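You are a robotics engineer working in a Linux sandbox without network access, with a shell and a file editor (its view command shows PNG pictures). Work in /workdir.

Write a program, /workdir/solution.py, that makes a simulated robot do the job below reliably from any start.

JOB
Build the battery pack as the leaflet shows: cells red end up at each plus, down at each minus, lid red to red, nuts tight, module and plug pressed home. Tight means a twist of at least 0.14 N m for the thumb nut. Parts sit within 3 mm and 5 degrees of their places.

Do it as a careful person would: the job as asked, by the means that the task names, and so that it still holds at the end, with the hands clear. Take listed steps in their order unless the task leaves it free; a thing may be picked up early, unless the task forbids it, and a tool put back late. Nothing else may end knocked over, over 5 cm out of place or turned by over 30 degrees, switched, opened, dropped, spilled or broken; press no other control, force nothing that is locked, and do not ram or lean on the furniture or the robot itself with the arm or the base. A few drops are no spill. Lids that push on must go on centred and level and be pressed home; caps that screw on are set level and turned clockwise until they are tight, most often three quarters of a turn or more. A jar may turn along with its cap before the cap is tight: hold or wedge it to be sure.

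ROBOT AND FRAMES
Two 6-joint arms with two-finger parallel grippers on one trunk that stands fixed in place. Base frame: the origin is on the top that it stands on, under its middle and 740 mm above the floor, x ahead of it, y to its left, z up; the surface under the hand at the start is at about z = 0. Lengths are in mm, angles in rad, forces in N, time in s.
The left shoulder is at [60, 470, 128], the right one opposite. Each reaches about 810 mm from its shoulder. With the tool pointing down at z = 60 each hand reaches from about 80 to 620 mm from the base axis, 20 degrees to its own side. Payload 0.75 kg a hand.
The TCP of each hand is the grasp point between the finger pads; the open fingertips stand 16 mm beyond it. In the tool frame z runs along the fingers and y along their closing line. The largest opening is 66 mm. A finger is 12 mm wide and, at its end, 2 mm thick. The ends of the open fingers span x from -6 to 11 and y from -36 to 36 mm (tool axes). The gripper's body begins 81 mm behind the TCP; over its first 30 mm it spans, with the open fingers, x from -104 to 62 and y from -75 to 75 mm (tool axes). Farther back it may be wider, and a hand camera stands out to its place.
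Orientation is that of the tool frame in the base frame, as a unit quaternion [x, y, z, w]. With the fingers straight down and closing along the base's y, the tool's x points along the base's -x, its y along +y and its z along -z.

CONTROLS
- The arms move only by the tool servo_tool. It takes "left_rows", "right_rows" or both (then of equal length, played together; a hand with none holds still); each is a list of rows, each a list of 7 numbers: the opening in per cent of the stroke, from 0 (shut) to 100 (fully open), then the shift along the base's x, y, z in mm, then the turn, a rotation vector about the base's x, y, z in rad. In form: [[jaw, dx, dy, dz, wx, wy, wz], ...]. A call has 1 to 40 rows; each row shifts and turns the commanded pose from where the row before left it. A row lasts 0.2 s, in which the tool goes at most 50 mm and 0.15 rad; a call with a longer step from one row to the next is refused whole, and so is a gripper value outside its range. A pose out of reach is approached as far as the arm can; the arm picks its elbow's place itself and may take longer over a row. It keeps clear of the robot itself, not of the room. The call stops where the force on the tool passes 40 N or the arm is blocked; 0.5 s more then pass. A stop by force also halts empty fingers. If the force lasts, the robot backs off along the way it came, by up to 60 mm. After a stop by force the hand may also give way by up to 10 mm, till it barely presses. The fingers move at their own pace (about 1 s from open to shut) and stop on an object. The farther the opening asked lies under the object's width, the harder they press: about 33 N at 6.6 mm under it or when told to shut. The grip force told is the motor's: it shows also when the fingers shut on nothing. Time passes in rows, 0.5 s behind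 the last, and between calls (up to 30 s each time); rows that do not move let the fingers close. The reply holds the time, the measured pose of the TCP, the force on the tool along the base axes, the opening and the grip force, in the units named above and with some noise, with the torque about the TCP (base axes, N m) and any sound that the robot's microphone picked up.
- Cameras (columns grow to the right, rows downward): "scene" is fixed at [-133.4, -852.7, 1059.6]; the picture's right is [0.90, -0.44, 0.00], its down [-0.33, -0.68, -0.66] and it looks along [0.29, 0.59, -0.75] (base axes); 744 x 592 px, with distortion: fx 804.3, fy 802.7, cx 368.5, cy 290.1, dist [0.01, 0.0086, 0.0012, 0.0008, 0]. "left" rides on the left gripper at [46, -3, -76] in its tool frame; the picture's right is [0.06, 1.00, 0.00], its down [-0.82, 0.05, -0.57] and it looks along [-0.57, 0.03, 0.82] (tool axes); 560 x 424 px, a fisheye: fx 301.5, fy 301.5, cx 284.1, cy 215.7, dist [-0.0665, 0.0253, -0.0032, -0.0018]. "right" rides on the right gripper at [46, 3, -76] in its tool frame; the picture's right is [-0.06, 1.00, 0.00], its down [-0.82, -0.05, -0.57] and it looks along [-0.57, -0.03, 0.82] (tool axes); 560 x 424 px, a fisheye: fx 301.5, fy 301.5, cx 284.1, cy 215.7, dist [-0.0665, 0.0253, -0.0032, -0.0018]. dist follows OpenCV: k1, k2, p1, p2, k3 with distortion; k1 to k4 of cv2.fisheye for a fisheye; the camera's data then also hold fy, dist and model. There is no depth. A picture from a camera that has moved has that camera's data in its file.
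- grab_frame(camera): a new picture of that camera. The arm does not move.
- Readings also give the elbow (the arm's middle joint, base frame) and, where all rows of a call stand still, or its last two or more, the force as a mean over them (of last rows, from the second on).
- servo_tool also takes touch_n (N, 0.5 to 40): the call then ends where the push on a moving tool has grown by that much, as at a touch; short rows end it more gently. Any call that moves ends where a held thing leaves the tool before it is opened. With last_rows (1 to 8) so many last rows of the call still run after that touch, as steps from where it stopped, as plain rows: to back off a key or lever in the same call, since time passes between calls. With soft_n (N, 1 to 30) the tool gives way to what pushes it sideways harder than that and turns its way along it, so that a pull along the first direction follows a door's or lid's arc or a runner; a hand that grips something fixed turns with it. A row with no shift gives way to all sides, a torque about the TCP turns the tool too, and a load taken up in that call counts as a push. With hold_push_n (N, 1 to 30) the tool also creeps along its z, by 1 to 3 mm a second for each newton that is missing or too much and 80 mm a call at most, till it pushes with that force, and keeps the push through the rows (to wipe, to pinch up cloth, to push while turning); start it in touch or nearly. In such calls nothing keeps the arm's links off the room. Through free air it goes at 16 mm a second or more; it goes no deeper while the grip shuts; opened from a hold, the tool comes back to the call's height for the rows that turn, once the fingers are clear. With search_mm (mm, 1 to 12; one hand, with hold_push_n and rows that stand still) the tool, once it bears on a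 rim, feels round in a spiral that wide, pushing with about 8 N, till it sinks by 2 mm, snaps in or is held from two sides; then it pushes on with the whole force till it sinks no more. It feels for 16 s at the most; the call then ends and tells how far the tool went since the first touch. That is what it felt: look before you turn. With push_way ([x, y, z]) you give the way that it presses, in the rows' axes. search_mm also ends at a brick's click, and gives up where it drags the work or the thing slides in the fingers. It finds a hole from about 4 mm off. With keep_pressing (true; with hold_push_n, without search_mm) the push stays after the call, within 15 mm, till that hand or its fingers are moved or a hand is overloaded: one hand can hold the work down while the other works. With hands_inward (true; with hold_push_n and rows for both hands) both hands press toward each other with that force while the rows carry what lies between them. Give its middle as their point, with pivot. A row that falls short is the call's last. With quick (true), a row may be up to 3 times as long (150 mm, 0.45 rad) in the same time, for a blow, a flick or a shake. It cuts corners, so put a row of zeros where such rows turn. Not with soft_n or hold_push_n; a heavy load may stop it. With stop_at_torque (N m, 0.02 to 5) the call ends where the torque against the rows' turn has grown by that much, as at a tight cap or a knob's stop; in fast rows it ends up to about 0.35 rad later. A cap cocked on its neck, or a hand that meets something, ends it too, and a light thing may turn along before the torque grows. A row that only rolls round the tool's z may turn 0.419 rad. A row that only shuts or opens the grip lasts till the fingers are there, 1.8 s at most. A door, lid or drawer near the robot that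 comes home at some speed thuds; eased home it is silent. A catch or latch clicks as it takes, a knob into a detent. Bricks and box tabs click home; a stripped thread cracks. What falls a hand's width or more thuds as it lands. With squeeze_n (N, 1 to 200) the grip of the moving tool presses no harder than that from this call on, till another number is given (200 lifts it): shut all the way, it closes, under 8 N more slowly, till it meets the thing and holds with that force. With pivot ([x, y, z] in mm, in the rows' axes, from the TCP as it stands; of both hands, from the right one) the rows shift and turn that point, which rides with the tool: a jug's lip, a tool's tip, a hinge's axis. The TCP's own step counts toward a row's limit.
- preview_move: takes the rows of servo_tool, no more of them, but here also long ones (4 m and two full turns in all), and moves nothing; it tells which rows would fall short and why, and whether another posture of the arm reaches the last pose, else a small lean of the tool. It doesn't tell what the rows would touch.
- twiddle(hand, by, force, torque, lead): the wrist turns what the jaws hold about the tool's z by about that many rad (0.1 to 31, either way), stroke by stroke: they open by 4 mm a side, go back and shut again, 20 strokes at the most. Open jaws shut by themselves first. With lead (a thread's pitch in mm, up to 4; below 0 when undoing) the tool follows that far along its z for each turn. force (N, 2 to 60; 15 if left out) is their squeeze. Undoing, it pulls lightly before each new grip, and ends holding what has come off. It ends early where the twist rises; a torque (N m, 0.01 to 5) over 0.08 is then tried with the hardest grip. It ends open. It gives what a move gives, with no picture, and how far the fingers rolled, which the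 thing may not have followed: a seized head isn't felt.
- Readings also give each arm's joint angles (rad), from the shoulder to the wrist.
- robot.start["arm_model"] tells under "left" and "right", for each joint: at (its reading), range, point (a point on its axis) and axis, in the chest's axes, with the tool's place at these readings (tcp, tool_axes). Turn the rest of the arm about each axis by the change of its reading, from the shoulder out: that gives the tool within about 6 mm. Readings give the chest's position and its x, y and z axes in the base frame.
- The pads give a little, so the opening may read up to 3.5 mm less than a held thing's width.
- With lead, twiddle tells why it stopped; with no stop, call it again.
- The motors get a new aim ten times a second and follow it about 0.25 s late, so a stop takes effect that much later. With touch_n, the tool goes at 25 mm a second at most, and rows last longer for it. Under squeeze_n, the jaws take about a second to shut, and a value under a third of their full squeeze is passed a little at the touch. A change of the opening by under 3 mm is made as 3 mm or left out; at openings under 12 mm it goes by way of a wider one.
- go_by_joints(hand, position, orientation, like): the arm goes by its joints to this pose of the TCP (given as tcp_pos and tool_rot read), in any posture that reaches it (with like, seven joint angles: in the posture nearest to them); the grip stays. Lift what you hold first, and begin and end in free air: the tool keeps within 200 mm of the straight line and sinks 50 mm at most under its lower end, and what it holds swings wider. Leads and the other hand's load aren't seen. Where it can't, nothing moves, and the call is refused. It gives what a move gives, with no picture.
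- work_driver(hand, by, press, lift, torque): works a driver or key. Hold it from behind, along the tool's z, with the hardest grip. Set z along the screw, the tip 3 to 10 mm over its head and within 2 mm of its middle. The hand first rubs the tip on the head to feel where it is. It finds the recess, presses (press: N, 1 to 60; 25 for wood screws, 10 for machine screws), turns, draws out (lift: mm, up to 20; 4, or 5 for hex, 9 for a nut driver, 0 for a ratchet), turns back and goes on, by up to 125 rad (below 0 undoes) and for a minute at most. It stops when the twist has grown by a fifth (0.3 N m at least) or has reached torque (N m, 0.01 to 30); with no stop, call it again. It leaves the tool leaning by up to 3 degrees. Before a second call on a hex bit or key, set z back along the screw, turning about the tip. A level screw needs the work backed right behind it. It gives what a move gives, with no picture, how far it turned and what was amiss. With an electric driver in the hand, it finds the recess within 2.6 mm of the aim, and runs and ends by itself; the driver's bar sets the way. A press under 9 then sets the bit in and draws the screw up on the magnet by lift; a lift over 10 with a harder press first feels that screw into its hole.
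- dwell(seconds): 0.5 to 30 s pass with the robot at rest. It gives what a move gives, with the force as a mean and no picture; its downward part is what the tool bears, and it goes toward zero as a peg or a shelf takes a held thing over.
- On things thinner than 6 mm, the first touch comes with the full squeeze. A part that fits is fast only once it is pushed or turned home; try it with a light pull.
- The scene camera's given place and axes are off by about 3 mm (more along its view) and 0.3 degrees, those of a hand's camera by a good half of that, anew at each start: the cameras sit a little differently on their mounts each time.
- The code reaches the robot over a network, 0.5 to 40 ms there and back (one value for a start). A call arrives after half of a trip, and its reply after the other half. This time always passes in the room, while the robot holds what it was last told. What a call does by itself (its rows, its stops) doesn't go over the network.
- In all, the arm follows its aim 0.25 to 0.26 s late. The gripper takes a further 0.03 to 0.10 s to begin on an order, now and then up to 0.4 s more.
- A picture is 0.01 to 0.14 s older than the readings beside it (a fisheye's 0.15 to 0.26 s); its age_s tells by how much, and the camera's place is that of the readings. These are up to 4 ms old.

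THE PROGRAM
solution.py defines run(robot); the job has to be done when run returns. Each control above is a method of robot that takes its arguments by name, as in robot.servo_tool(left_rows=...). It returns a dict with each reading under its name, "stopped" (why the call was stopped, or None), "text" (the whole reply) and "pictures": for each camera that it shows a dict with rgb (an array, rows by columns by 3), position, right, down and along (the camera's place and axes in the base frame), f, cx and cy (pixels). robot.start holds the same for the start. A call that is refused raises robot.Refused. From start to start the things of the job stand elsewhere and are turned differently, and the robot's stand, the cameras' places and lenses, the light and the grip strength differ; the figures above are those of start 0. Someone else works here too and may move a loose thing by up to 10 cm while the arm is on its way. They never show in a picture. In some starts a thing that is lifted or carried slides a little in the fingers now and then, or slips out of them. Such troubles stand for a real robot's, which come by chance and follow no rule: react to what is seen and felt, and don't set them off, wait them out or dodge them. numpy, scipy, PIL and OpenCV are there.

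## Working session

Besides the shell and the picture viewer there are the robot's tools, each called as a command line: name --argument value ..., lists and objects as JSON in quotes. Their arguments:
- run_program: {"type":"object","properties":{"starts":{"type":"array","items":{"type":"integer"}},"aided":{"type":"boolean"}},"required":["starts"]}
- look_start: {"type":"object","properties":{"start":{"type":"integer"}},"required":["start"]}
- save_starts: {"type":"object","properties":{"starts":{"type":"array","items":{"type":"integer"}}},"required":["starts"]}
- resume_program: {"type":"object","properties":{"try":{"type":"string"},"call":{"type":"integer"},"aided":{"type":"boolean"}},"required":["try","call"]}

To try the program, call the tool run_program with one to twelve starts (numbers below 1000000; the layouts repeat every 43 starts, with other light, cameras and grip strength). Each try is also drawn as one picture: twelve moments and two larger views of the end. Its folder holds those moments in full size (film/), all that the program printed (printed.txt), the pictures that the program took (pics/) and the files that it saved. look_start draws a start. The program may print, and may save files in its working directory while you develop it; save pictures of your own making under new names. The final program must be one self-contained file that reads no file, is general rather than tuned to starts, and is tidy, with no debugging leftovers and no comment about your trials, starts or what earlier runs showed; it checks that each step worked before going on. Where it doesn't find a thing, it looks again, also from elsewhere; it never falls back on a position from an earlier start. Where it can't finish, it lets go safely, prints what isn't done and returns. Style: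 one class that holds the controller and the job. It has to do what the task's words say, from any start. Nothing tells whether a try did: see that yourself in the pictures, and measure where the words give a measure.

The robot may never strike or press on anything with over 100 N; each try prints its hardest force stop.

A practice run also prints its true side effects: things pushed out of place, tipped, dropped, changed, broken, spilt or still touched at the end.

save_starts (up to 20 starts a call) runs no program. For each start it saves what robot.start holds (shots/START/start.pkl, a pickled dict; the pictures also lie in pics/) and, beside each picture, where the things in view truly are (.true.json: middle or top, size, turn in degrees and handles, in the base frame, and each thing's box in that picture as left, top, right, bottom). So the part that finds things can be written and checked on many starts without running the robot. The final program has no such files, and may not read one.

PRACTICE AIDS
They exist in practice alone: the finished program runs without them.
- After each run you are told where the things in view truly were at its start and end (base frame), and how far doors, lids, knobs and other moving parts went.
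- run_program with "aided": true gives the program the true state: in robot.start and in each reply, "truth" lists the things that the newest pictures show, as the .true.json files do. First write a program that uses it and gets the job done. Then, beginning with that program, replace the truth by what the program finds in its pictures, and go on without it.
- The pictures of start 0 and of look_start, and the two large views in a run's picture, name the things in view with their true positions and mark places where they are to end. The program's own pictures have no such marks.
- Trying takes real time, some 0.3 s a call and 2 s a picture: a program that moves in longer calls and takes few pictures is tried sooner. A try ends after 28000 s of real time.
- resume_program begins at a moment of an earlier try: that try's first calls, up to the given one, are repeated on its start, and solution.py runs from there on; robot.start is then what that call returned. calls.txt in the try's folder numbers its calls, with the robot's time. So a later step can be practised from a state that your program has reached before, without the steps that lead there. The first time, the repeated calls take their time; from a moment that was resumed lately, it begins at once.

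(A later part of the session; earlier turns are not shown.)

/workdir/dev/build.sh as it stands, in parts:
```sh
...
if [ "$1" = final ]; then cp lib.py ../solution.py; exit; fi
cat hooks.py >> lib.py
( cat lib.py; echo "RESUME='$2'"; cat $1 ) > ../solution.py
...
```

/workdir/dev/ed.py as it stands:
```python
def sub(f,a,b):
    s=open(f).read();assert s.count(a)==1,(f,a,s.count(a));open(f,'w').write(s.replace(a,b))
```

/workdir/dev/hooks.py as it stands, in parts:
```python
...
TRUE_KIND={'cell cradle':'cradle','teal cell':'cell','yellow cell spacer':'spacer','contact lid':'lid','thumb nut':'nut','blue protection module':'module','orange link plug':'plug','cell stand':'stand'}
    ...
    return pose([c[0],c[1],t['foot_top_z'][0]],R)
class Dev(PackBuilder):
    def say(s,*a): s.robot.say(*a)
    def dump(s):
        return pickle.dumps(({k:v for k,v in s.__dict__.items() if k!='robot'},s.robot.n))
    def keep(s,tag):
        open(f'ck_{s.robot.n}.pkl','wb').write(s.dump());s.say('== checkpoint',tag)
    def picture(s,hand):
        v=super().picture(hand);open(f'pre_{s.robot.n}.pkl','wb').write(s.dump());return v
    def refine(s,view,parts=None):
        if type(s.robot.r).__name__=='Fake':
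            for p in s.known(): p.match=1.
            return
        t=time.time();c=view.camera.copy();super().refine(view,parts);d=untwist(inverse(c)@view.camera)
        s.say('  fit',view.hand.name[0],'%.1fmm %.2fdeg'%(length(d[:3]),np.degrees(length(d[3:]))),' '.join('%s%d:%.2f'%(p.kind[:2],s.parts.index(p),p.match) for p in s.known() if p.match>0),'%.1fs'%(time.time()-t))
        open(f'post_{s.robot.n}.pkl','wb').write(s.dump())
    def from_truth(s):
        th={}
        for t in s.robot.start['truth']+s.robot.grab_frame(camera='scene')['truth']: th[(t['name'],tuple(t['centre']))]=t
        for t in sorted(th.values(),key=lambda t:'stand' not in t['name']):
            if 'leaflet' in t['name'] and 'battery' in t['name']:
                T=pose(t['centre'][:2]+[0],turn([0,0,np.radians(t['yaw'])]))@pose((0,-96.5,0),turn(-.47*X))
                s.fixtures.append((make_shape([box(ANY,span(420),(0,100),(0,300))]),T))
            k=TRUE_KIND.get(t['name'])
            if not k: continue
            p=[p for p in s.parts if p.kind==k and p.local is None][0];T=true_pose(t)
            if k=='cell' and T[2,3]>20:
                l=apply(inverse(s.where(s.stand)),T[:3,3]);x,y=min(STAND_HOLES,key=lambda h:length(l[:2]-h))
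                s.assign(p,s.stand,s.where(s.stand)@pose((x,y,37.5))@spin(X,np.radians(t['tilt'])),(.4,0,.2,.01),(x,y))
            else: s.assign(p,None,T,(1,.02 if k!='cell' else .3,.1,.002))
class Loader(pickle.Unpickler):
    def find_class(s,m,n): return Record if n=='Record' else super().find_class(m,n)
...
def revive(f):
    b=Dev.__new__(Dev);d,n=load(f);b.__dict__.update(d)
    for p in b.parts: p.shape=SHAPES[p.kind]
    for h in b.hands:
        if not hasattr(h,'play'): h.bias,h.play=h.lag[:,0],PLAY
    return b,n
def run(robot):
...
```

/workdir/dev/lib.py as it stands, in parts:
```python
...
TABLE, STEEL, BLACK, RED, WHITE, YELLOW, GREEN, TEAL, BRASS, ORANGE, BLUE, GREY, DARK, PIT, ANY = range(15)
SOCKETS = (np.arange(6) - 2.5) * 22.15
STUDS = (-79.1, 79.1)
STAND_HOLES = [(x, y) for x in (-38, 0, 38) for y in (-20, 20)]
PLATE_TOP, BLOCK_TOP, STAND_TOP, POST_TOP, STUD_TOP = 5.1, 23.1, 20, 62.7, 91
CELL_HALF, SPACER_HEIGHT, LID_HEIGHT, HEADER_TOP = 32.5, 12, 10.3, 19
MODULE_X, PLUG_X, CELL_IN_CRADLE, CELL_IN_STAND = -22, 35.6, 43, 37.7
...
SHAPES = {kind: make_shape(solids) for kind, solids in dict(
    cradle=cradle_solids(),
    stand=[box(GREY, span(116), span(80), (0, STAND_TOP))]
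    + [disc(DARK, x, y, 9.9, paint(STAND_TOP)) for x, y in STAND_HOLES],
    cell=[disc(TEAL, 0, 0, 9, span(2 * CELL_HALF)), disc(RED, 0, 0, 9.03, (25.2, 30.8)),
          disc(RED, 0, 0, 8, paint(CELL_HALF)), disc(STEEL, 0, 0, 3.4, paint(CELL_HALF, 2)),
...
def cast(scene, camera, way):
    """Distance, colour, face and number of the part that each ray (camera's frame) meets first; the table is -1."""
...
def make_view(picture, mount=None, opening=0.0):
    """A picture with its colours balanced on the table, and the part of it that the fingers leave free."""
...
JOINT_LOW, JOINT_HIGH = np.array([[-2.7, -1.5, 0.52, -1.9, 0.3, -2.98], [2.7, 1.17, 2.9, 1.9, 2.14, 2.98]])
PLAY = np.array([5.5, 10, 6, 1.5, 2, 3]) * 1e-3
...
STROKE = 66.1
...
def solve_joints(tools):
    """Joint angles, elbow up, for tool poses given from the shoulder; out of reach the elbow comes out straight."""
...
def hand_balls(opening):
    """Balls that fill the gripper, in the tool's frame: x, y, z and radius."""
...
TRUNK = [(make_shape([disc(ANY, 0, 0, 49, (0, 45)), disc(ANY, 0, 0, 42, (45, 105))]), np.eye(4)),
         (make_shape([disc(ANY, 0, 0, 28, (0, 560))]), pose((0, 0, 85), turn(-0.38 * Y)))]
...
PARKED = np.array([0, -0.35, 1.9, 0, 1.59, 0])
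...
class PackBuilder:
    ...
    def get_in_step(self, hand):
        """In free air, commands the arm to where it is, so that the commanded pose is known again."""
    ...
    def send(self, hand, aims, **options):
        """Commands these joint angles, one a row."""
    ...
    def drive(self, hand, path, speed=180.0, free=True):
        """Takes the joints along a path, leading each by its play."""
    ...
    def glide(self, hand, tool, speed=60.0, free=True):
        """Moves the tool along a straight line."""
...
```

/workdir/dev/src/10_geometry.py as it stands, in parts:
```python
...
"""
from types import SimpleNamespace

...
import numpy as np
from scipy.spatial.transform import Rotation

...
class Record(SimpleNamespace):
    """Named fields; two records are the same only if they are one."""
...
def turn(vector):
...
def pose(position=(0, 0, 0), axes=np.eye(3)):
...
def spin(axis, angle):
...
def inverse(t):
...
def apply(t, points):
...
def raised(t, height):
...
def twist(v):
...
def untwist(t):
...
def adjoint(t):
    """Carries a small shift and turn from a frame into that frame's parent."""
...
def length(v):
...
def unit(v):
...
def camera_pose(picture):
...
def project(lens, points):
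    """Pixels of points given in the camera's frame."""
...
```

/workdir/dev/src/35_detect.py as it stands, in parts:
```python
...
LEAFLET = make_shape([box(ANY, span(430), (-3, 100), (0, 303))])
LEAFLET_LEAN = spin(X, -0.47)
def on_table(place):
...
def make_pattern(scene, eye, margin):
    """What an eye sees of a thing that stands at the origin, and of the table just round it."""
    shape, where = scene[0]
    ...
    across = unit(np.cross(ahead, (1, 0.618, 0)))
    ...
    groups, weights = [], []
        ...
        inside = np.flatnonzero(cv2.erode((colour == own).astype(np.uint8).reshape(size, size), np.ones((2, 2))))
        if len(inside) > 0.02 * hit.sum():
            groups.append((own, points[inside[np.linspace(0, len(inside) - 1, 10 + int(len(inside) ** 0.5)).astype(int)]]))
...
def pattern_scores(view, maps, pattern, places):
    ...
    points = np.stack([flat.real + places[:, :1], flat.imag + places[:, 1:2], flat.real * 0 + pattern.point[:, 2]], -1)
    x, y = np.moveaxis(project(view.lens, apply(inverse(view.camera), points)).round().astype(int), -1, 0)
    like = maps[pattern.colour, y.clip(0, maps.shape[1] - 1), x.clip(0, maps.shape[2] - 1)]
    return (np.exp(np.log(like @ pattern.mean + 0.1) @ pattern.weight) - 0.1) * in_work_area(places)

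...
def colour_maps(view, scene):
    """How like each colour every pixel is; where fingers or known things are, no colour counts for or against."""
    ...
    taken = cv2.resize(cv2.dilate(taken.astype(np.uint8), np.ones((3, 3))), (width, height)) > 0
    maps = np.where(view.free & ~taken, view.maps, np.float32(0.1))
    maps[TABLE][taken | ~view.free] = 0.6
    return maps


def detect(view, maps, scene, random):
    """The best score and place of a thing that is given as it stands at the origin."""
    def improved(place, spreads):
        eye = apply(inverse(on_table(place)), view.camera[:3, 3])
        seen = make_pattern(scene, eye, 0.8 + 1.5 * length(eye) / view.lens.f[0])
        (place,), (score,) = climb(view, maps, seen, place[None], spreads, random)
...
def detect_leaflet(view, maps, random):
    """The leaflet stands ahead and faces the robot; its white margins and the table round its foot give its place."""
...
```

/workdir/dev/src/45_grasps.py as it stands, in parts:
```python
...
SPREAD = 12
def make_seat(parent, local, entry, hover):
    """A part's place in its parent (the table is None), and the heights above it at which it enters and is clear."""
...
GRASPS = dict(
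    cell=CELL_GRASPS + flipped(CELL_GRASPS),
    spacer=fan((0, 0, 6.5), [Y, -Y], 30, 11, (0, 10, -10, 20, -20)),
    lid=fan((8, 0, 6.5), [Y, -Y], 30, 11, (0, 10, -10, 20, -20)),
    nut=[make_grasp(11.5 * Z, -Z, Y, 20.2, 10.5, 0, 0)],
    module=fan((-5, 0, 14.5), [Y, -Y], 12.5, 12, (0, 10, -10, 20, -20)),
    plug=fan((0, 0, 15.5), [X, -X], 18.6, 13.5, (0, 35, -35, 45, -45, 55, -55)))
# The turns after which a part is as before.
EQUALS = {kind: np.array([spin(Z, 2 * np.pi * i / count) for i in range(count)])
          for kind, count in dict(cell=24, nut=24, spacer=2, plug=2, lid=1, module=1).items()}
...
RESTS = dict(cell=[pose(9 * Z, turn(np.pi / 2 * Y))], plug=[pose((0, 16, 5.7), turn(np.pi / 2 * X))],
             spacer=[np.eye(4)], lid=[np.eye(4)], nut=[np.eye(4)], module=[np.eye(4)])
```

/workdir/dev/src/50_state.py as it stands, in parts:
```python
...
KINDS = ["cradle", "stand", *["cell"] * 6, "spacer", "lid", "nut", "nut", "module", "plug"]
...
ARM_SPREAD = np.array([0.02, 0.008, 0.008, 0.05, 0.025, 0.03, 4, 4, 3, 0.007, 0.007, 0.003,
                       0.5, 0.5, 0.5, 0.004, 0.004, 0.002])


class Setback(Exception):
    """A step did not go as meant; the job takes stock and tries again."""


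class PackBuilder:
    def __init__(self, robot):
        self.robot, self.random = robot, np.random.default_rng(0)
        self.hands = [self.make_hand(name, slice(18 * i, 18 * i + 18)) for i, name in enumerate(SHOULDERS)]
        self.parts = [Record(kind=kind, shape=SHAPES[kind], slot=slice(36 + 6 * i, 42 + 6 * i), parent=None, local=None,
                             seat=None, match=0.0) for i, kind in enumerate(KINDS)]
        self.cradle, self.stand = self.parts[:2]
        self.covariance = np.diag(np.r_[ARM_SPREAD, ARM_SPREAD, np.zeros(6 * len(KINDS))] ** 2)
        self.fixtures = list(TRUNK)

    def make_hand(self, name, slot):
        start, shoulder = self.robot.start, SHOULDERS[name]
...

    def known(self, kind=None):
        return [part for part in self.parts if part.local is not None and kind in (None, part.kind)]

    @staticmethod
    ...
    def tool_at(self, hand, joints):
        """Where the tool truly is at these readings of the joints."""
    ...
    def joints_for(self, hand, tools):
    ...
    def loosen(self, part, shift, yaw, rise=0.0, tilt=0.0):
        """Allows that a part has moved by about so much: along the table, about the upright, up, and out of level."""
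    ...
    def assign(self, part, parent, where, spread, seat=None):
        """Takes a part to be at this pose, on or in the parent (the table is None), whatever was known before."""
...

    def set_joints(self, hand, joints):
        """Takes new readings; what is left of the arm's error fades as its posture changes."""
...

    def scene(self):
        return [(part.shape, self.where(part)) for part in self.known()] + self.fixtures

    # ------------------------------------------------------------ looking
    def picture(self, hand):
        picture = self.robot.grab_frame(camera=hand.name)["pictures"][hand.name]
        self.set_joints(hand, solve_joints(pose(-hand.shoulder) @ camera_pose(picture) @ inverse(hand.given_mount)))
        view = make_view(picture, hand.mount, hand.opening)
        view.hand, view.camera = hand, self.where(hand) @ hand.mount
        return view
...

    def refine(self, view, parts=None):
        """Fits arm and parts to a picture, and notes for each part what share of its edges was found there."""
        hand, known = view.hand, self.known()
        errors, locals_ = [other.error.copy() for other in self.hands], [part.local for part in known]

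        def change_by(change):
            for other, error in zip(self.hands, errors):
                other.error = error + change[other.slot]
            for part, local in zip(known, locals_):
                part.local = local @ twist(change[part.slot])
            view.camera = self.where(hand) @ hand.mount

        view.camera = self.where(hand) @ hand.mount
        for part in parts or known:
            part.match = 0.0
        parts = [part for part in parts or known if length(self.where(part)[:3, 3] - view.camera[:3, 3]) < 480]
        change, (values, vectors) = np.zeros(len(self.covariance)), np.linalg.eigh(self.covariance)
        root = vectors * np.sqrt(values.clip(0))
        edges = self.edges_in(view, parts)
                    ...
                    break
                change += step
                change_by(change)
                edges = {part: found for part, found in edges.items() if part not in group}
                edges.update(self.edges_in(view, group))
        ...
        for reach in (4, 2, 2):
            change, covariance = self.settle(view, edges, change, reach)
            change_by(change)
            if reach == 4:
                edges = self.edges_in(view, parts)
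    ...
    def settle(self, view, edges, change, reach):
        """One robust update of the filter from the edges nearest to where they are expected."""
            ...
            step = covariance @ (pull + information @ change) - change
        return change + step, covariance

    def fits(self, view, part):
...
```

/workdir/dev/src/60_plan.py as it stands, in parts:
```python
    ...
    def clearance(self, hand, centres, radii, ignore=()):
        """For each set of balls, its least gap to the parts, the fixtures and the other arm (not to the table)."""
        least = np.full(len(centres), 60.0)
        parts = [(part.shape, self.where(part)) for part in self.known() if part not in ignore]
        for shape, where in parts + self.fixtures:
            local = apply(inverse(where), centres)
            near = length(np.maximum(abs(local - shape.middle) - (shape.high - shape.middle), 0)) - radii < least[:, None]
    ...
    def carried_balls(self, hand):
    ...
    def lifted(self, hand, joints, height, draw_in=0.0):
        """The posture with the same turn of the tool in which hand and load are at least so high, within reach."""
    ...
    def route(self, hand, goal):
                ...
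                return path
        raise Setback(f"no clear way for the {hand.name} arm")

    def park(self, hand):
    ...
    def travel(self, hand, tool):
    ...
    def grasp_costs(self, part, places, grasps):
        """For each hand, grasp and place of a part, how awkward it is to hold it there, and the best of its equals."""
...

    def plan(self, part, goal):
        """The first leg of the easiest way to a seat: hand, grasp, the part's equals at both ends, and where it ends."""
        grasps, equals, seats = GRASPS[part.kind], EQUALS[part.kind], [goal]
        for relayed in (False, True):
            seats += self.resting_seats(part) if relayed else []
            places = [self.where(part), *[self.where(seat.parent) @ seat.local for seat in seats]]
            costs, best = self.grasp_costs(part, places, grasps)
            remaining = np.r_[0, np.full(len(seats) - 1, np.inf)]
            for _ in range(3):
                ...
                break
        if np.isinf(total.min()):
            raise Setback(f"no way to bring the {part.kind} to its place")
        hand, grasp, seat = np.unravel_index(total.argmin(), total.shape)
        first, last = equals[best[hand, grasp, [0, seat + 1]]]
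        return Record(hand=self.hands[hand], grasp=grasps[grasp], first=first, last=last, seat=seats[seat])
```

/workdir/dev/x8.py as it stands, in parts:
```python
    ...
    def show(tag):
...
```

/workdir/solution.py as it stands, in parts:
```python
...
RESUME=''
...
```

```bash
cd /workdir/dev; python - <<'E'
from ed import sub
f='src/35_detect.py'
sub(f,'''        if len(inside) > 0.02 * hit.sum():''','''        if len(inside) > (0.2 if own in (BLACK, DARK, PIT) else 0.02) * hit.sum():''')
sub(f,'''    maps = np.where(view.free & ~taken, view.maps, np.float32(0.1))
    maps[TABLE][taken | ~view.free] = 0.6
    return maps
''','''    maps = np.where(view.free & ~taken, view.maps, np.float32(0.1))
    maps[TABLE][taken | ~view.free] = 0.6
    return maps


def pixels_of(view, points):
    """Rows and columns at which points of the base frame are seen; points out of sight fall on the border."""
    x, y = np.moveaxis(project(view.lens, apply(inverse(view.camera), points)).round().astype(int), -1, 0)
    return y.clip(0, view.free.shape[0] - 1), x.clip(0, view.free.shape[1] - 1)
''')
sub(f,'''    x, y = np.moveaxis(project(view.lens, apply(inverse(view.camera), points)).round().astype(int), -1, 0)
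    like = maps[pattern.colour, y.clip(0, maps.shape[1] - 1), x.clip(0, maps.shape[2] - 1)]
''','''    like = maps[(pattern.colour, *pixels_of(view, points))]
''')
open(f,'a').write('''

def cell_in_stand(hole, red_up):
    return pose((*hole, CELL_IN_STAND)) @ spin(X, 0 if red_up else np.pi)


def read_stand(view, scene, stand, holes, random):
    """The poses in the stand of the cells that are plainly seen in these holes."""
    maps = np.concatenate([colour_maps(view, []), [0.5 * view.free]])
    options = {hole: [[], [cell_in_stand(hole, True)], [cell_in_stand(hole, False)]] for hole in holes}
    chosen, sure = {hole: options[hole][2] for hole in holes}, {}
    for hole in holes * 2:
        points = np.r_[random.uniform((-6, -6, 26), (6, 6, 33), (150, 3)), random.uniform(-6, (6, 6, 26), (80, 3))]
        points = apply(stand, points + (*hole, CELL_IN_STAND))
        way, scores = unit(apply(inverse(view.camera), points)), []
        for chosen[hole] in options[hole]:
            cells = [(SHAPES["cell"], stand @ local) for some in chosen.values() for local in some]
            scores.append(maps[(cast(scene + cells, view.camera, way)[1], *pixels_of(view, points))].mean())
        _, second, best = np.argsort(scores)
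        chosen[hole], sure[hole] = options[hole][best], scores[best] > max(0.6, scores[second] + 0.12)
    return [local for hole in holes if sure[hole] for local in chosen[hole]]
''')
f='src/45_grasps.py'
sub(f,'''spacer=[np.eye(4)], lid=[np.eye(4)], nut=[np.eye(4)], module=[np.eye(4)])''','''**{kind: [np.eye(4)] for kind in ("cradle", "stand", "spacer", "lid", "nut", "module")})
''')
sub(f,"(0, 35, -35, 45, -45, 55, -55)))","(0, 35, -35, 45, -45, 55, -55, 72, -72, 90, -90)))")
f='src/50_state.py'
sub(f,'''        self.parts = [Record(kind=kind, shape=SHAPES[kind], slot=slice(36 + 6 * i, 42 + 6 * i), parent=None, local=None,
                             seat=None, match=0.0) for i, kind in enumerate(KINDS)]
        self.cradle, self.stand = self.parts[:2]
        self.covariance = np.diag(np.r_[ARM_SPREAD, ARM_SPREAD, np.zeros(6 * len(KINDS))] ** 2)
        self.fixtures = list(TRUNK)
''','''        self.scene_camera = Record(name="scene", slot=slice(36, 42), parent=None, mount=np.eye(4),
                                   local=camera_pose(robot.start["pictures"]["scene"]))
        self.parts = [Record(kind=kind, shape=SHAPES[kind], slot=slice(42 + 6 * i, 48 + 6 * i), parent=None, local=None,
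                             seat=None, match=0.0, last=None, rough=True) for i, kind in enumerate(KINDS)]
        self.cradle, self.stand, self.lid = (self.parts[KINDS.index(kind)] for kind in ("cradle", "stand", "lid"))
        self.covariance = np.diag(np.r_[ARM_SPREAD, ARM_SPREAD, CAMERA_SPREAD, np.zeros(6 * len(KINDS))] ** 2)
        self.fixtures, self.steps = list(TRUNK), make_steps(self.cradle, self.lid)
''')
sub(f,'''0.004, 0.004, 0.002])
''','''0.004, 0.004, 0.002])
CAMERA_SPREAD = np.array([3, 3, 6, 0.006, 0.006, 0.006])


def make_steps(cradle, lid):
    """The leaflet's steps in their order: which kind of part goes into which seat."""
    def step(name, kind, parent, local, entry, hover):
        return Record(name=name, kind=kind, seat=make_seat(parent, local, entry, hover), turned=0.0,
                      fast=kind not in ("nut", "module", "plug"))

    return [*[step(f"cell in socket {i + 1}", "cell", cradle, pose((SOCKETS[i], 0, CELL_IN_CRADLE)) @ spin(X, np.pi * i),
                   12.7, 75) for i in (0, 2, 4, 1, 3, 5)],
            step("spacer", "spacer", cradle, pose(POST_TOP * Z), 28.3, 55),
            step("lid", "lid", cradle, pose((CELL_IN_CRADLE + CELL_HALF) * Z), 15.5, 45),
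            *[step(f"thumb nut {i + 1}", "nut", cradle, pose((x, 0, 89.6)), 1.4, 32) for i, x in enumerate(STUDS)],
            step("module", "module", lid, pose((MODULE_X, 0, 15)), 4, 34),
            step("plug", "plug", lid, pose((PLUG_X, 0, 15)), 4, 34)]
''')
sub(f,'''    def known(self, kind=None):
        return [part for part in self.parts if part.local is not None and kind in (None, part.kind)]
''','''    def lineage(self, part):
        """A part and the parts that bear it, from the lowest up."""
        return [*self.lineage(part.parent), part] if part in self.parts else []

    def known(self, kind=None):
        return [part for part in self.parts
                if kind in (None, part.kind) and all(link.local is not None for link in self.lineage(part))]
''')
sub(f,'''    def set_joints(self''','''    def correct(self, change):
        for hand in self.hands:
            hand.error = hand.error + change[hand.slot]
        for thing in (self.scene_camera, *self.known()):
            thing.local = thing.local @ twist(change[thing.slot])

    def set_joints(self''')
sub(f,'''    def scene(self):
        return [(part.shape, self.where(part)) for part in self.known()] + self.fixtures
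''','''    def scene(self, ignore=()):
        return [(part.shape, self.where(part)) for part in self.known() if part not in ignore] + self.fixtures
''')
sub(f,'''        self.set_joints(hand, solve_joints(pose(-hand.shoulder) @ camera_pose(picture) @ inverse(hand.given_mount)))
        view = make_view(picture, hand.mount, hand.opening)
''','''        if hand is self.scene_camera:
            view = make_view(picture)
        else:
            self.set_joints(hand, solve_joints(pose(-hand.shoulder) @ camera_pose(picture) @ inverse(hand.given_mount)))
            view = make_view(picture, hand.mount, hand.opening)
''')
sub(f,'''        hand, known = view.hand, self.known()
        errors, locals_ = [other.error.copy() for other in self.hands], [part.local for part in known]

        def change_by(change):
            for other, error in zip(self.hands, errors):
                other.error = error + change[other.slot]
            for part, local in zip(known, locals_):
                part.local = local @ twist(change[part.slot])
            view.camera = self.where(hand) @ hand.mount

        view.camera = self.where(hand) @ hand.mount
        for part in parts or known:
            part.match = 0.0
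        parts = [part for part in parts or known if length(self.where(part)[:3, 3] - view.camera[:3, 3]) < 480]
        change, (values, vectors) = np.zeros(len(self.covariance)), np.linalg.eigh(self.covariance)
''','''        def change_by(step):
            change[:] += step
            self.correct(step)
            view.camera = self.where(view.hand) @ view.hand.mount

        change, (values, vectors) = np.zeros(len(self.covariance)), np.linalg.eigh(self.covariance)
        change_by(0 * change)
        for part in self.parts:
            part.match = 0.0
        parts = [part for part in self.known() if length(self.where(part)[:3, 3] - view.camera[:3, 3]) < 1.7 * view.lens.f[0]]
''')
sub(f,"def refine(self, view, parts=None):","def refine(self, view):")
sub(f,'''                change += step
                change_by(change)
''','''                change_by(step)
''')
sub(f,'''            change, covariance = self.settle(view, edges, change, reach)
            change_by(change)
''','''            step, covariance = self.settle(view, edges, change, reach)
            change_by(step)
''')
sub(f,"return change + step, covariance","return step, covariance")
f='src/60_plan.py'
sub(f,'''        parts = [(part.shape, self.where(part)) for part in self.known() if part not in ignore]
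        for shape, where in parts + self.fixtures:
''','''        for shape, where in self.scene(ignore):
''')
sub(f,'''        grasps, equals, seats = GRASPS[part.kind], EQUALS[part.kind], [goal]
        for relayed in (False, True):
''','''        grasps, equals, seats, held = GRASPS[part.kind], EQUALS[part.kind], [goal], part.parent in self.hands
        if held:
            grasps = [*grasps, Record(tool=inverse(part.local), width=grasps[0].width, cost=0.0)]
        for relayed in (False, True)[:1 + relays]:
''')
sub(f,"def plan(self, part, goal):","def plan(self, part, goal, relays=True):")
sub(f,'''            remaining = np.r_[0,''','''            if held:
                costs[..., 0] = np.inf
                costs[self.hands.index(part.parent), -1, 0] = 0
            remaining = np.r_[0,''')
sub(f,'''        if np.isinf(total.min()):
            raise Setback(f"no way to bring the {part.kind} to its place")
''','')
sub(f,'''        return Record(hand=self.hands[hand], grasp=grasps[grasp], first=first, last=last, seat=seats[seat])''','''        return Record(part=part, hand=self.hands[hand], grasp=grasps[grasp], first=first, last=last, seat=seats[seat],
                      cost=total.min())
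''')
E
cat > src/65_find.py <<'E'

    # ------------------------------------------------------------ finding the parts

    def lose(self, part):
        """Forgets where a part is; what is built on the cradle stays with it."""
        if part is self.stand:
            for cell in self.known("cell"):
                if cell.parent is part:
                    self.lose(cell)
        part.last, part.local, part.parent, part.seat = self.where(part)[:3, 3], None, None, None

    def spot(self, view, part):
        """Seeks a part that stands on the table by its colours, and corrects the filter with the sighting."""
        load = [other for other in self.parts if part in self.lineage(other)[:-1]]
        riders = [(other.shape, reduce(np.matmul, [link.local for link in self.lineage(other)[1:]])) for other in load]
        if part is self.stand and not load:
            riders = [(SHAPES["cell"], cell_in_stand(hole, False)) for hole in STAND_HOLES]
        maps, found = colour_maps(view, self.scene([part, *load])), []
        for rest in RESTS[part.kind]:
            score, place = detect(view, maps, [(part.shape, rest), *riders], self.random)
            found.append((score, on_table(place) @ rest))
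        score, seen = max(found, key=lambda pair: pair[0])
        if score < (0.68 if riders else 0.8):
            return False
        if part.local is None:
            self.assign(part, None, seen, (50, 0.5, 0.05, 0.001))
            part.rough = view.hand is self.scene_camera
        where = self.where(part)
        ray = where[:3, 3] - view.camera[:3, 3]
        across, blur = np.linalg.svd([ray])[2][1:], 0.7 + 1.5 * length(ray) / view.lens.f[0]
        slope = block_diag(across @ where[:3, :3], where[2, :3]) @ self.link(view.hand, part)
        miss = np.r_[across @ (seen - where)[:3, 3], np.arctan(np.tan(untwist(seen @ inverse(where))[5]))]
        spread = slope @ self.covariance @ slope.T + np.diag([blur, blur, 1.5 * blur / part.shape.radius]) ** 2
        if miss @ np.linalg.solve(spread, miss) > 30:
            return False
        gain = np.linalg.solve(spread, slope @ self.covariance).T
        self.correct(gain @ miss)
        self.covariance = self.covariance - gain @ spread @ gain.T
        view.camera = self.where(view.hand) @ view.hand.mount
        return True

    def discover(self, view):
        """Seeks in a picture the parts whose places aren't known."""
        absent = []
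        for part in self.parts:
            if part.kind == "cell" and part.local is None and self.stand.local is not None and "cell" not in absent:
                self.count_cells(view)
            if part.local is None and part.kind not in absent and not self.spot(view, part):
                absent.append(part.kind)
        self.refine(view)

    def count_cells(self, view):
        filled = [cell.local[:2, 3] for cell in self.known("cell") if cell.parent is self.stand]
        holes = [hole for hole in STAND_HOLES if all(length(place - hole) > 10 for place in filled)]
        missing, stand = [part for part in self.parts if part.kind == "cell" and part.local is None], self.where(self.stand)
        for cell, local in zip(missing, read_stand(view, self.scene(), stand, holes, self.random)):
            self.assign(cell, self.stand, stand @ local, (0.4, 0, 0.2, 0.01))

    def overview(self):
        for hand in self.hands:
            self.park(hand)
        return self.picture(self.scene_camera)

    def view_of(self, point, hands=None):
        """A picture of a place from a hand that is brought over it."""
        tools = np.array([pose(point) @ spin(Z, yaw) @ spin(Y, np.pi + lean) @ pose(-distance * Z)
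                          for yaw in np.arange(16) * np.pi / 8 for lean in (0, 0.35, -0.35, 0.7) for distance in (150, 200)])
        options = []
        for hand in hands or self.hands:
            joints, balls = self.joints_for(hand, tools), self.carried_balls(hand)
            gap = self.clearance(None, np.array([apply(tool, balls[:, :3]) for tool in tools]), balls[:, 3], [hand.held])
            good = (gap > 30) & ((joints > JOINT_LOW + 0.05) & (joints < JOINT_HIGH - 0.05)).all(1)
            costs = (length(joints - hand.joints) / 3 + 8 * (1 + tools[:, 2, 2]) + 5 * bool(hand.held)
                     + self.random.random(len(tools)) / 2)
            options += [(cost, hand, tool) for cost, tool in zip(costs[good], tools[good])]
        for _, hand, tool in sorted(options, key=lambda option: option[0])[:6]:
            try:
                if not hand.held and hand.jaw < 100:
                    self.set_jaw(hand, STROKE)
                self.travel(hand, tool)
                return self.picture(hand)
            except NoWay:
                continue
        return None

    def find_missing(self):
        """Looks from ever more places, first where most of the table is still unexplained, till all parts are found."""
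        grid = np.moveaxis(np.mgrid[-60:580:15, -540:541:15, 5:6], 0, -1)[:, :, 0]
        unseen = np.zeros(grid.shape[:2])
        for attempt in range(24):
            missing = [part for part in self.parts if part.local is None]
            if not missing:
                return
            if attempt % 12 == 0:
                unseen = np.exp(-(length(grid - (250, 0, 0)) / 450) ** 2) + 0.2
                unseen += sum(5 * np.exp(-(length(grid - part.last) / 120) ** 2) for part in missing if part.last is not None)
                unseen *= self.clearance(None, grid.reshape(-1, 1, 3), 0, self.parts).reshape(unseen.shape) > 5
                view = self.overview()
            else:
                target = grid.reshape(-1, 3)[cv2.GaussianBlur(unseen, (0, 0), 2.5).argmax()]
                unseen *= 1 - 0.8 * np.exp(-(length(grid - target) / 90) ** 2)
                view = self.view_of(target)
                if view is None:
                    continue
                self.refine(view)
            self.discover(view)
            bare = cv2.erode(colour_maps(view, self.scene([]))[TABLE] * view.free, np.ones((5, 5)))
            unseen *= 1 - 0.95 * bare[pixels_of(view, grid)] * (length(grid - view.camera[:3, 3]) < 2 * view.lens.f[0])
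        raise Impasse("can't find the " + ", ".join(part.kind for part in self.parts if part.local is None))

    def take_stock(self):
        """Clears the view, finds the leaflet and the parts, and calibrates each arm on the large part nearest to it."""
        for hand in self.hands:
            self.get_in_step(hand)
            self.drive(hand, [np.r_[hand.joints[0], PARKED[1:5], hand.joints[5]], PARKED])
        view = self.overview()
        score, place = detect_leaflet(view, colour_maps(view, self.fixtures), self.random)
        if score > 0.6:
            self.fixtures.append((LEAFLET, on_table(place) @ LEAFLET_LEAN))
        self.discover(view)
        for hand in self.hands:
            large = [part for part in self.known() if part.shape.radius > 60]
            for part in sorted(large, key=lambda part: length(self.where(part)[:3, 3] - hand.shoulder - 200 * X)):
                view = self.view_of(self.where(part)[:3, 3], [hand])
                if view and self.spot(view, part):
                    self.refine(view)
                    self.discover(view)
                    break

    def inspect(self, part):
        """Finds anew from near by a small part that only the scene camera has seen."""
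        view, part.rough = self.view_of(self.where(part)[:3, 3]), False
        if view:
            self.lose(part)
            self.refine(view)
            self.discover(view)

    def seen(self, view, part):
        return part.match > 0.3 and self.fits(view, part) > 0.35

    def confirm(self, view, part):
        """Makes sure that a part and what bears it are where they are thought to be."""
        for link in self.lineage(part):
            if not self.seen(view, link):
                self.lose(link)
                self.discover(view)
                raise Setback(f"the {link.kind} is not where it was")
E
cat > src/70_skills.py <<'E'

    # ------------------------------------------------------------ taking and putting

    def holds(self, hand, width):
        return -4.5 < hand.opening - width < 2

    def watch(self, hand):
        """Looks at the held part, which may have slid in the fingers."""
        part, view = hand.held, self.picture(hand)
        if not self.holds(hand, GRASPS[part.kind][0].width):
            raise Setback(f"the {part.kind} has slipped out of the fingers")
        local, covariance = part.local, self.covariance.copy()
        for slide in (0.7, 4, 10):
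            spread = adjoint(inverse(part.local)) @ np.diag([1, 0.05, 1, 0.003, 0.03, 0.003]) * slide
            spread[5] *= part.kind not in ("cell", "nut")
            self.covariance[part.slot, part.slot] += spread @ spread.T
            self.refine(view)
            if self.seen(view, part):
                return view
            part.local = local
            self.covariance[part.slot], self.covariance[:, part.slot] = 0, 0
            self.covariance[part.slot, part.slot] = covariance[part.slot, part.slot]
        raise Setback(f"the {part.kind} sits askew in the fingers")

    def centre(self, hand, point, place, within):
        """Nudges a point of the tool till it is this near to a place, measured along the table."""
        for _ in range(4):
            miss = apply(self.where(hand), point) - place
            if length(miss[:2]) < within and abs(miss[2]) < 1.5:
                break
            self.nudge(hand, point, place)

    def grip(self, hand, part, grasp, equal):
        """Comes down on a part with open fingers, looking on the way, and shuts them."""
        def tool(height=0.0):
            return raised(self.where(part) @ equal @ grasp.tool, height)

        self.set_jaw(hand, grasp.width + SPREAD)
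        self.travel(hand, tool(55))
        self.confirm(self.look(hand), part)
        self.glide(hand, tool(25))
        self.confirm(self.look(hand), part)
        self.glide(hand, tool(8))
        self.nudge(hand, 10 * Z, apply(tool(), 10 * Z))
        self.centre(hand, 10 * Z, apply(tool(), 10 * Z), 1.5)
        self.set_jaw(hand, 0)
        if not self.holds(hand, grasp.width):
            self.set_jaw(hand, grasp.width + SPREAD)
            self.lose(part)
            raise Setback(f"the fingers missed the {part.kind}")

    def take(self, leg):
        hand, part = leg.hand, leg.part
        self.grip(hand, part, leg.grasp, leg.first)
        lift, local = 75 if part.parent else 40, inverse(self.where(hand)) @ self.where(part) @ leg.first
        local[1, 3] -= apply(local, apply(leg.grasp.tool, 0 * Z))[1]
        self.assign(part, hand, self.where(hand) @ local, (0.7, 0.02, 0.7, 0.02))
        hand.held = part
        self.glide(hand, raised(self.where(hand), lift))
        self.watch(hand)

    def put(self, leg):
        """Lines the held part up over its seat and lowers it step by step; where it catches, it starts over."""
        hand, part, seat = leg.hand, leg.part, leg.seat

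        def place(height):
            return raised(self.where(seat.parent) @ seat.local @ leg.last, height)

        def look():
            for bearer in self.lineage(seat.parent)[:1]:
                self.loosen(bearer, 0.5, 0.005)
            self.confirm(self.watch(hand), seat.parent)

        tip = apply(inverse(place(0)), place(0)[:3, 3] - CELL_HALF * Z * (part.kind == "cell" and bool(seat.parent)))
        self.travel(hand, place(seat.hover) @ inverse(part.local))
        look()
        for _ in range(4):
            self.glide(hand, place(seat.entry + 8) @ inverse(part.local))
            look()
            if seat.parent:
                self.glide(hand, place(seat.entry + 5) @ inverse(part.local), 20)
                self.centre(hand, apply(part.local, tip), apply(place(seat.entry + 3), tip), 0.8)
            for height in np.linspace(seat.entry + 3, -2, 2 + int(seat.entry / 8))[1:]:
                self.nudge(hand, apply(part.local, tip), apply(place(height), tip), free=False)
                above = (apply(self.where(part), tip) - apply(place(0), tip))[2]
                if above > max(height, 0) + 3:
                    break
            else:
                return
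        raise Setback(f"the {part.kind} doesn't go into its place")

    def release(self, leg):
        """Opens the fingers, draws back and sees whether the part stays in its seat."""
        hand, part, seat = leg.hand, leg.part, leg.seat
        self.nudge(hand, 10 * Z, apply(self.where(hand), 10 * Z), free=False)
        where = self.where(seat.parent) @ seat.local
        if seat.parent is None:
            now = self.where(part) @ inverse(leg.last)
            where = pose((*now[:2, 3], where[2, 3]), turn(untwist(now @ inverse(where))[5] * Z) @ where[:3, :3])
        self.set_jaw(hand, leg.grasp.width + SPREAD)
        hand.held = None
        self.assign(part, seat.parent, where, (0.8, 0.01, 1.5, 0.02) if seat.parent else (2, 0.05, 0.05, 0.001), seat)
        self.glide(hand, raised(self.where(hand), 40))
        self.confirm(self.look(hand), part)

    # ------------------------------------------------------------ tightening and pressing

    def upright_grasp(self, part):
        """The hand, grasp and equal with which a seated part is best held from straight above."""
        grasps = [grasp for grasp in GRASPS[part.kind] if grasp.tool[2, 2] < -0.9]
        costs, best = self.grasp_costs(part, [self.where(part)], grasps)
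        if np.isinf(costs.min()):
            raise Impasse(f"can't reach the {part.kind} from above")
        hand, grasp, _ = np.unravel_index(costs.argmin(), costs.shape)
        return self.hands[hand], grasps[grasp], EQUALS[part.kind][best[hand, grasp, 0]]

    def roll_range(self, hand, nut, grasp):
        """The longest stretch of the last joint over which the hand keeps clear while it turns a nut."""
        joints, balls = self.joints_for(hand, self.where(nut) @ grasp.tool), hand_balls(grasp.width + SPREAD)
        rolls, body = np.arange(-2.6, 2.61, 0.2), balls[balls[:, 2] < -20]
        centres = np.array([apply(self.tool_at(hand, np.r_[joints[:5], roll]), body[:, :3]) for roll in rolls])
        gap = self.clearance(None, centres, body[:, 3], [nut])
        clear = np.r_[False, gap >= min(12, np.percentile(gap, 70)), False]
        starts, ends = np.flatnonzero(np.diff(clear)).reshape(-1, 2).T
        longest = (ends - starts).argmax()
        return rolls[starts[longest]], rolls[ends[longest] - 1]

    def roll(self, hand, joints, angle, pace, push):
        """Turns the last joint on from this posture while pushing down; gives the twist that the wrist then bears."""
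        aim, count = self.pushing(hand, np.r_[joints[:5], hand.joints[5]], 0 * Z, push), int(np.ceil(angle / pace))
        aim[5] = hand.command[5]
        self.send(hand, aim + np.outer(np.arange(count + 3).clip(0, count) * angle / count, np.eye(6)[5]))
        return -hand.torque @ self.where(hand)[:3, 2]

    def regrip(self, hand, nut, grasp, roll):
        """Opens the fingers, turns the hand back, centres it on the nut and shuts the fingers again."""
        self.set_jaw(hand, grasp.width + SPREAD)
        self.drive(hand, [np.r_[self.joints_for(hand, self.where(nut) @ grasp.tool)[:5], roll]], 400)
        self.loosen(self.cradle, 1, 0.01)
        self.loosen(nut, 0.05, 0, 0.5)
        self.confirm(self.look(hand), nut)
        self.centre(hand, 10 * Z, apply(self.where(nut) @ grasp.tool, 10 * Z), 1.0)
        self.set_jaw(hand, 0)
        if not self.holds(hand, grasp.width):
            raise Setback("the fingers missed the nut")

    def tighten(self, step, nut):
        """Runs a nut down in long strokes, feels for its seat in short ones, and pulls it tight with fresh grips."""
        hand, grasp, equal = self.upright_grasp(nut)
        low, high = self.roll_range(hand, nut, grasp)
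        if length(self.where(hand)[:3, 3] - self.where(nut)[:3, 3]) > 80:
            self.set_jaw(hand, grasp.width + SPREAD)
            self.travel(hand, raised(self.where(nut) @ equal @ grasp.tool, 45))
            self.confirm(self.look(hand), nut)
        self.glide(hand, self.tool_at(hand, np.r_[self.joints_for(hand, self.where(nut) @ grasp.tool)[:5], hand.joints[5]]))
        idle, pulls = [], 0
        while pulls < 3:
            if step.turned > 70:
                raise Impasse("a thumb nut doesn't get tight")
            self.regrip(hand, nut, grasp, self.random.uniform(low, low + 0.4))
            posture = hand.joints
            if step.turned < RUN_DOWN:
                angle = min(high - posture[5], RUN_DOWN + 0.5 - step.turned)
                idle.append(self.roll(hand, posture, angle, 0.3, 3))
                step.turned += angle
                continue
            while hand.joints[5] < high:
                step.turned += 0.2
                if self.roll(hand, posture, 0.2, 0.1, 3) > np.median(idle or [0.03]) + 0.1:
                    self.roll(hand, posture, 0.2, 0.1, 6)
                    pulls += 1
                    break
        self.set_jaw(hand, grasp.width + SPREAD)
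        self.glide(hand, raised(self.where(hand), 35))
        self.confirm(self.look(hand), nut)

    def press(self, part):
        """Holds a plugged part from straight above and pushes it home."""
        hand, grasp, equal = self.upright_grasp(part)
        self.grip(hand, part, grasp, equal)
        posture, point = hand.joints, apply(inverse(self.where(hand)), self.where(part)[:3, 3])
        for force in (8, 16, 24, 32, 0):
            self.send(hand, np.linspace(hand.command, self.pushing(hand, hand.joints, point, force), 4)[[1, 2, 3, 3]])
        self.set_jaw(hand, grasp.width + SPREAD)
        self.loosen(self.cradle, 1, 0.01)
        self.loosen(part, 0.3, 0.01, 4, 0.02)
        self.glide(hand, raised(self.where(hand), 35))
        self.confirm(self.look(hand), part)

    # ------------------------------------------------------------ the job

    def choose(self, step):
        """The easiest next leg for a step, among the loose parts of its kind that point the right way best."""
        loose = [part for part in self.known(step.kind) if all(part.seat is not other.seat for other in self.steps)]
        loose = [part for part in loose if part.parent in self.hands] or loose
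        for part in loose:
            if part.rough and part.parent is None and part.kind in ("cell", "module", "plug"):
                self.inspect(part)
                return None
        upright = [round(self.where(part)[2, 2] * step.seat.local[2, 2]) for part in loose]
        loose = [part for part, value in zip(loose, upright) if value == max(upright)]
        leg = min((self.plan(part, step.seat, relays=False) for part in loose), key=lambda leg: leg.cost)
        if leg.cost > 2.5:
            leg = min((self.plan(part, step.seat) for part in loose), key=lambda leg: leg.cost)
        if np.isinf(leg.cost):
            raise Setback(f"no way to bring the {step.kind} to its place")
        return leg

    def seated(self, step):
        return next((part for part in self.parts if part.seat is step.seat), None)

    def advance(self, step):
        part = self.seated(step)
        if part:
            self.tighten(step, part) if step.kind == "nut" else self.press(part)
            step.fast = True
        elif leg := self.choose(step):
            if not leg.hand.held:
                self.take(leg)
            self.put(leg)
            self.release(leg)

    def recover(self):
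        """After a setback: empty fingers open, and low hands rise into free air."""
        for hand in self.hands:
            if hand.held and not self.holds(hand, GRASPS[hand.held.kind][0].width):
                self.lose(hand.held)
                hand.held = None
            if not hand.held and hand.jaw == 0:
                self.set_jaw(hand, 42)
            if not hand.in_step:
                self.drive(hand, [self.lifted(hand, hand.joints, 120)], 60, free=False)
                self.get_in_step(hand)

    def undone(self):
        return [step for step in self.steps if not (step.fast and self.seated(step))]

    def build(self):
        self.take_stock()
        setbacks = 0
        while self.undone() and setbacks < 25:
            try:
                self.find_missing()
                self.advance(self.undone()[0])
            except Setback as setback:
                print("Setback:", setback)
                setbacks += 1
                self.recover()
        for hand in self.hands:
            self.park(hand)


def run(robot):
    PackBuilder(robot).build()
E
python - <<'E'
from ed import sub
sub('src/10_geometry.py','from types import','from functools import reduce\nfrom types import')
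sub('src/10_geometry.py','from scipy.spatial','from scipy.linalg import block_diag\nfrom scipy.spatial')
sub('src/50_state.py','''class PackBuilder:''','''class NoWay(Setback):
    """An arm has no clear way to a pose."""


class Impasse(Exception):
    """The job can't be finished."""


class PackBuilder:''')
sub('src/50_state.py','CAMERA_SPREAD = np','RUN_DOWN = 30.0\nCAMERA_SPREAD = np')
sub('src/60_plan.py','raise Setback(f"no clear way','raise NoWay(f"no clear way')
s=open('hooks.py').read()
a=s.index('class Dev');b=s.index('class Loader')
s=s[:a]+'''def traced(name,show):
    def f(s,*a,**k):
        r=getattr(PackBuilder,name)(s,*a,**k);t=show(s,r,*a)
        if t is not None: s.say(' ',name,*t)
        return r
    return f
def pn(s,p): return '%s%d'%(p.kind[:2],s.parts.index(p))
def vs_truth(s,p):
    c=apply(s.where(p),p.shape.middle);t=[np.array(t['centre'])-c for t in s.robot.truth or [] if TRUE_KIND.get(t['name'])==p.kind]
    return min(t,key=length).round(0) if t else None
def state(s,h): return ['F',h.force.round(0),'w',h.opening]
def nudged(s,r,h,point,place,*a): return [(apply(s.where(h),point)-place).round(1),*state(s,h)]
class Dev(PackBuilder):
    def say(s,*a): s.robot.say(*a)
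    def dump(s):
        return pickle.dumps(({k:v for k,v in s.__dict__.items() if k!='robot'},s.robot.n))
    def keep(s,tag):
        open(f'ck_{s.robot.n}.pkl','wb').write(s.dump());s.say('== checkpoint',tag)
    def picture(s,hand):
        v=super().picture(hand);open(f'pre_{s.robot.n}.pkl','wb').write(s.dump());return v
    def refine(s,view):
        t=time.time();c=view.camera.copy();super().refine(view);d=untwist(inverse(c)@view.camera)
        s.say('   fit',view.hand.name[0],'%.1fmm %.2fdeg'%(length(d[:3]),np.degrees(length(d[3:]))),' '.join('%s:%.2f'%(pn(s,p),p.match) for p in s.known() if p.match>0),'%.1fs'%(time.time()-t))
        open(f'post_{s.robot.n}.pkl','wb').write(s.dump())
    def advance(s,step):
        s.keep(step.name);super().advance(step)
    def recover(s):
        s.say('SETBACK',repr(sys.exc_info()[1]));super().recover()
    spot=traced('spot',lambda s,r,v,p:[v.hand.name[0],pn(s,p),r,'%.2f'%SCORE[0],*([s.where(p)[:3,3].round(0),vs_truth(s,p)] if r else [])])
    count_cells=traced('count_cells',lambda s,r,v:[[(pn(s,c),int(round(c.local[2,2]))) for c in s.known('cell') if c.parent is s.stand]])
    seen=traced('seen',lambda s,r,v,p:[pn(s,p),'%.2f %.2f'%(p.match,s.fits(v,p)),*([] if r else ['NOT',vs_truth(s,p)])])
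    choose=traced('choose',lambda s,l,st:l and [pn(s,l.part),l.hand.name,l.grasp.tool[2,2].round(2),'%.2f'%l.cost,'direct' if l.seat is st.seat else l.seat.local[:3,3]])
    nudge=traced('nudge',nudged)
    set_jaw=traced('set_jaw',lambda s,r,h,o:state(s,h) if o==0 else None)
    release=traced('release',lambda s,r,l:[pn(s,l.part),untwist(inverse(l.seat.local)@l.part.local)*[1,1,1,57,57,57]])
    roll=traced('roll',lambda s,r,h,j,a,*x:['%.2f T %.2f'%(a,r),*state(s,h),[(t['centre'][2],t['yaw']) for t in s.robot.truth or [] if 'nut' in t['name'] and t['centre'][2]>50]])
    press=traced('press',lambda s,r,p:[p.local[:3,3]])
    def pushing(s,h,j,point,force):
        if force>7 or force==0: s.say('   push',force,apply(s.where(h),point),*state(s,h))
        return super().pushing(h,j,point,force)
SCORE=[0];_detect=detect
def detect(*a):
    r=_detect(*a);SCORE[0]=r[0];return r
'''+s[b:]
s=s.replace("""        if not hasattr(h,'play'): h.bias,h.play=h.lag[:,0],PLAY
""","        pass\n")
open('hooks.py','w').write(s)
E
cat > y1.py <<'E'
def experiment(b):
    if RESUME: b.take_stock=lambda:None
    b.build()
E
./build.sh y1.py && timeout 100 python fake.py 4; cut -c1-200 /tmp/fake/log.txt | head -40
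```

```text
Setback: the stand is not where it was
Setback: the stand is not where it was
Setback: the stand is not where it was
Setback: the stand is not where it was
Setback: the stand is not where it was
Setback: the stand is not where it was
Setback: the stand is not where it was
Setback: the stand is not where it was
Setback: the stand is not where it was
Setback: the stand is not where it was
Setback: the stand is not where it was
Setback: the stand is not where it was
Setback: the stand is not where it was
Setback: the stand is not where it was
Setback: the stand is not where it was
Setback: the stand is not where it was
Setback: the stand is not where it was
Setback: the stand is not where it was
Setback: the stand is not where it was
Setback: the stand is not where it was
Setback: the stand is not where it was
Setback: the stand is not where it was
Setback: the stand is not where it was
Setback: the stand is not where it was
Setback: the stand is not where it was
calls 154 real 67 s
1 ! go_by_joints [''] None
3 ! go_by_joints [''] None
5   spot s cr0 True 1.00 [260.  23.   0.] [-14.  11.  -0.]
5   spot s st1 True 0.91 [174. 235.   0.] [-8.  8. -0.]
5   count_cells [('ce2', -1), ('ce3', 1), ('ce4', 1), ('ce5', -1), ('ce6', -1)]
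5   count_cells [('ce2', -1), ('ce3', 1), ('ce4', 1), ('ce5', -1), ('ce6', -1)]
5   spot s ce7 False 0.38
5   spot s sp8 True 0.86 [ 131. -130.    0.] [-12.  15.  -0.]
5   spot s li9 True 0.98 [ 297. -268.    0.] [-15.  18.   0.]
5   spot s nu10 True 0.98 [336. -94.   0.] [-12.  14.  -0.]
5   spot s nu11 True 0.96 [ 354. -234.    0.] [-14.  15.  -0.]
5   spot s mo12 True 0.94 [296. 448.   0.] [-9.  6. -0.]
5   spot s pl13 True 1.00 [ 485. -250.    6.] [-16.  18.   0.]
5    fit s 1.4mm 0.38deg cr0:0.75 st1:0.80 ce2:0.95 ce3:0.92 ce4:0.95 ce5:0.70 ce6:0.81 sp8:0.91 li9:0.54 nu10:0.85 nu11:0.94 mo12:0.41 0.2s
7   spot l st1 False 0.53
9   spot l cr0 False 0.73
11   spot l sp8 False 0.36
14   spot l li9 False 0.43
18   spot r li9 False 0.60
20   spot r sp8 False 0.48
22   spot r cr0 False 0.68
25   spot r st1 False 0.53
28   count_cells [('ce2', -1), ('ce3', 1), ('ce4', 1), ('ce5', -1), ('ce6', -1)]
28   spot s ce7 False 0.29
28    fit s 1.0mm 0.09deg cr0:0.73 st1:0.80 ce2:0.98 ce3:0.94 ce4:0.95 ce5:0.70 ce6:0.85 sp8:0.90 li9:0.56 nu10:0.85 nu11:0.94 mo12:0.47 pl13:0.89 0.1s
30    fit l 0.0mm 0.00deg cr0:0.02 st1:0.16 0.1s
30   count_cells [('ce2', -1), ('ce3', 1), ('ce4', 1), ('ce5', -1), ('ce6', -1)]
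30   spot l ce7 True 0.87 [534. 285.   9.] [-246.   44.    0.]
30    fit l 4.8mm 0.96deg cr0:0.01 st1:0.16 ce3:0.07 ce7:0.39 0.2s
30 == checkpoint cell in socket 1
30   choose ce3 left -0.98 0.25 direct
33    fit l 0.0mm 0.00deg st1:0.05 ce4:0.10 ce6:0.08 sp8:0.07 0.2s
33   seen st1 0.05 0.23 NOT [-4.  2. -0.]
33   spot l st1 False 0.51
33   spot l ce2 False 0.59
33    fit l 0.0mm 0.00deg cr0:0.10 sp8:0.12 0.1s
33 SETBACK Setback('the stand is not where it was')
35   spot s st1 True 0.92 [169. 242.   0.] [-3.  1. -0.]
35   count_cells [('ce2', -1), ('ce3', 1), ('ce4', 1), ('ce5', -1), ('ce6', -1)]
35    fit s 0.6mm 0.05deg cr0:0.74 st1:0.80 ce2:0.95 ce3:0.94 ce4:0.95 ce5:0.68 ce6:0.80 sp8:0.91 li9:0.56 nu10:0.85 nu11:0.94 mo12:0.45 pl13:0.89 0.2s
```

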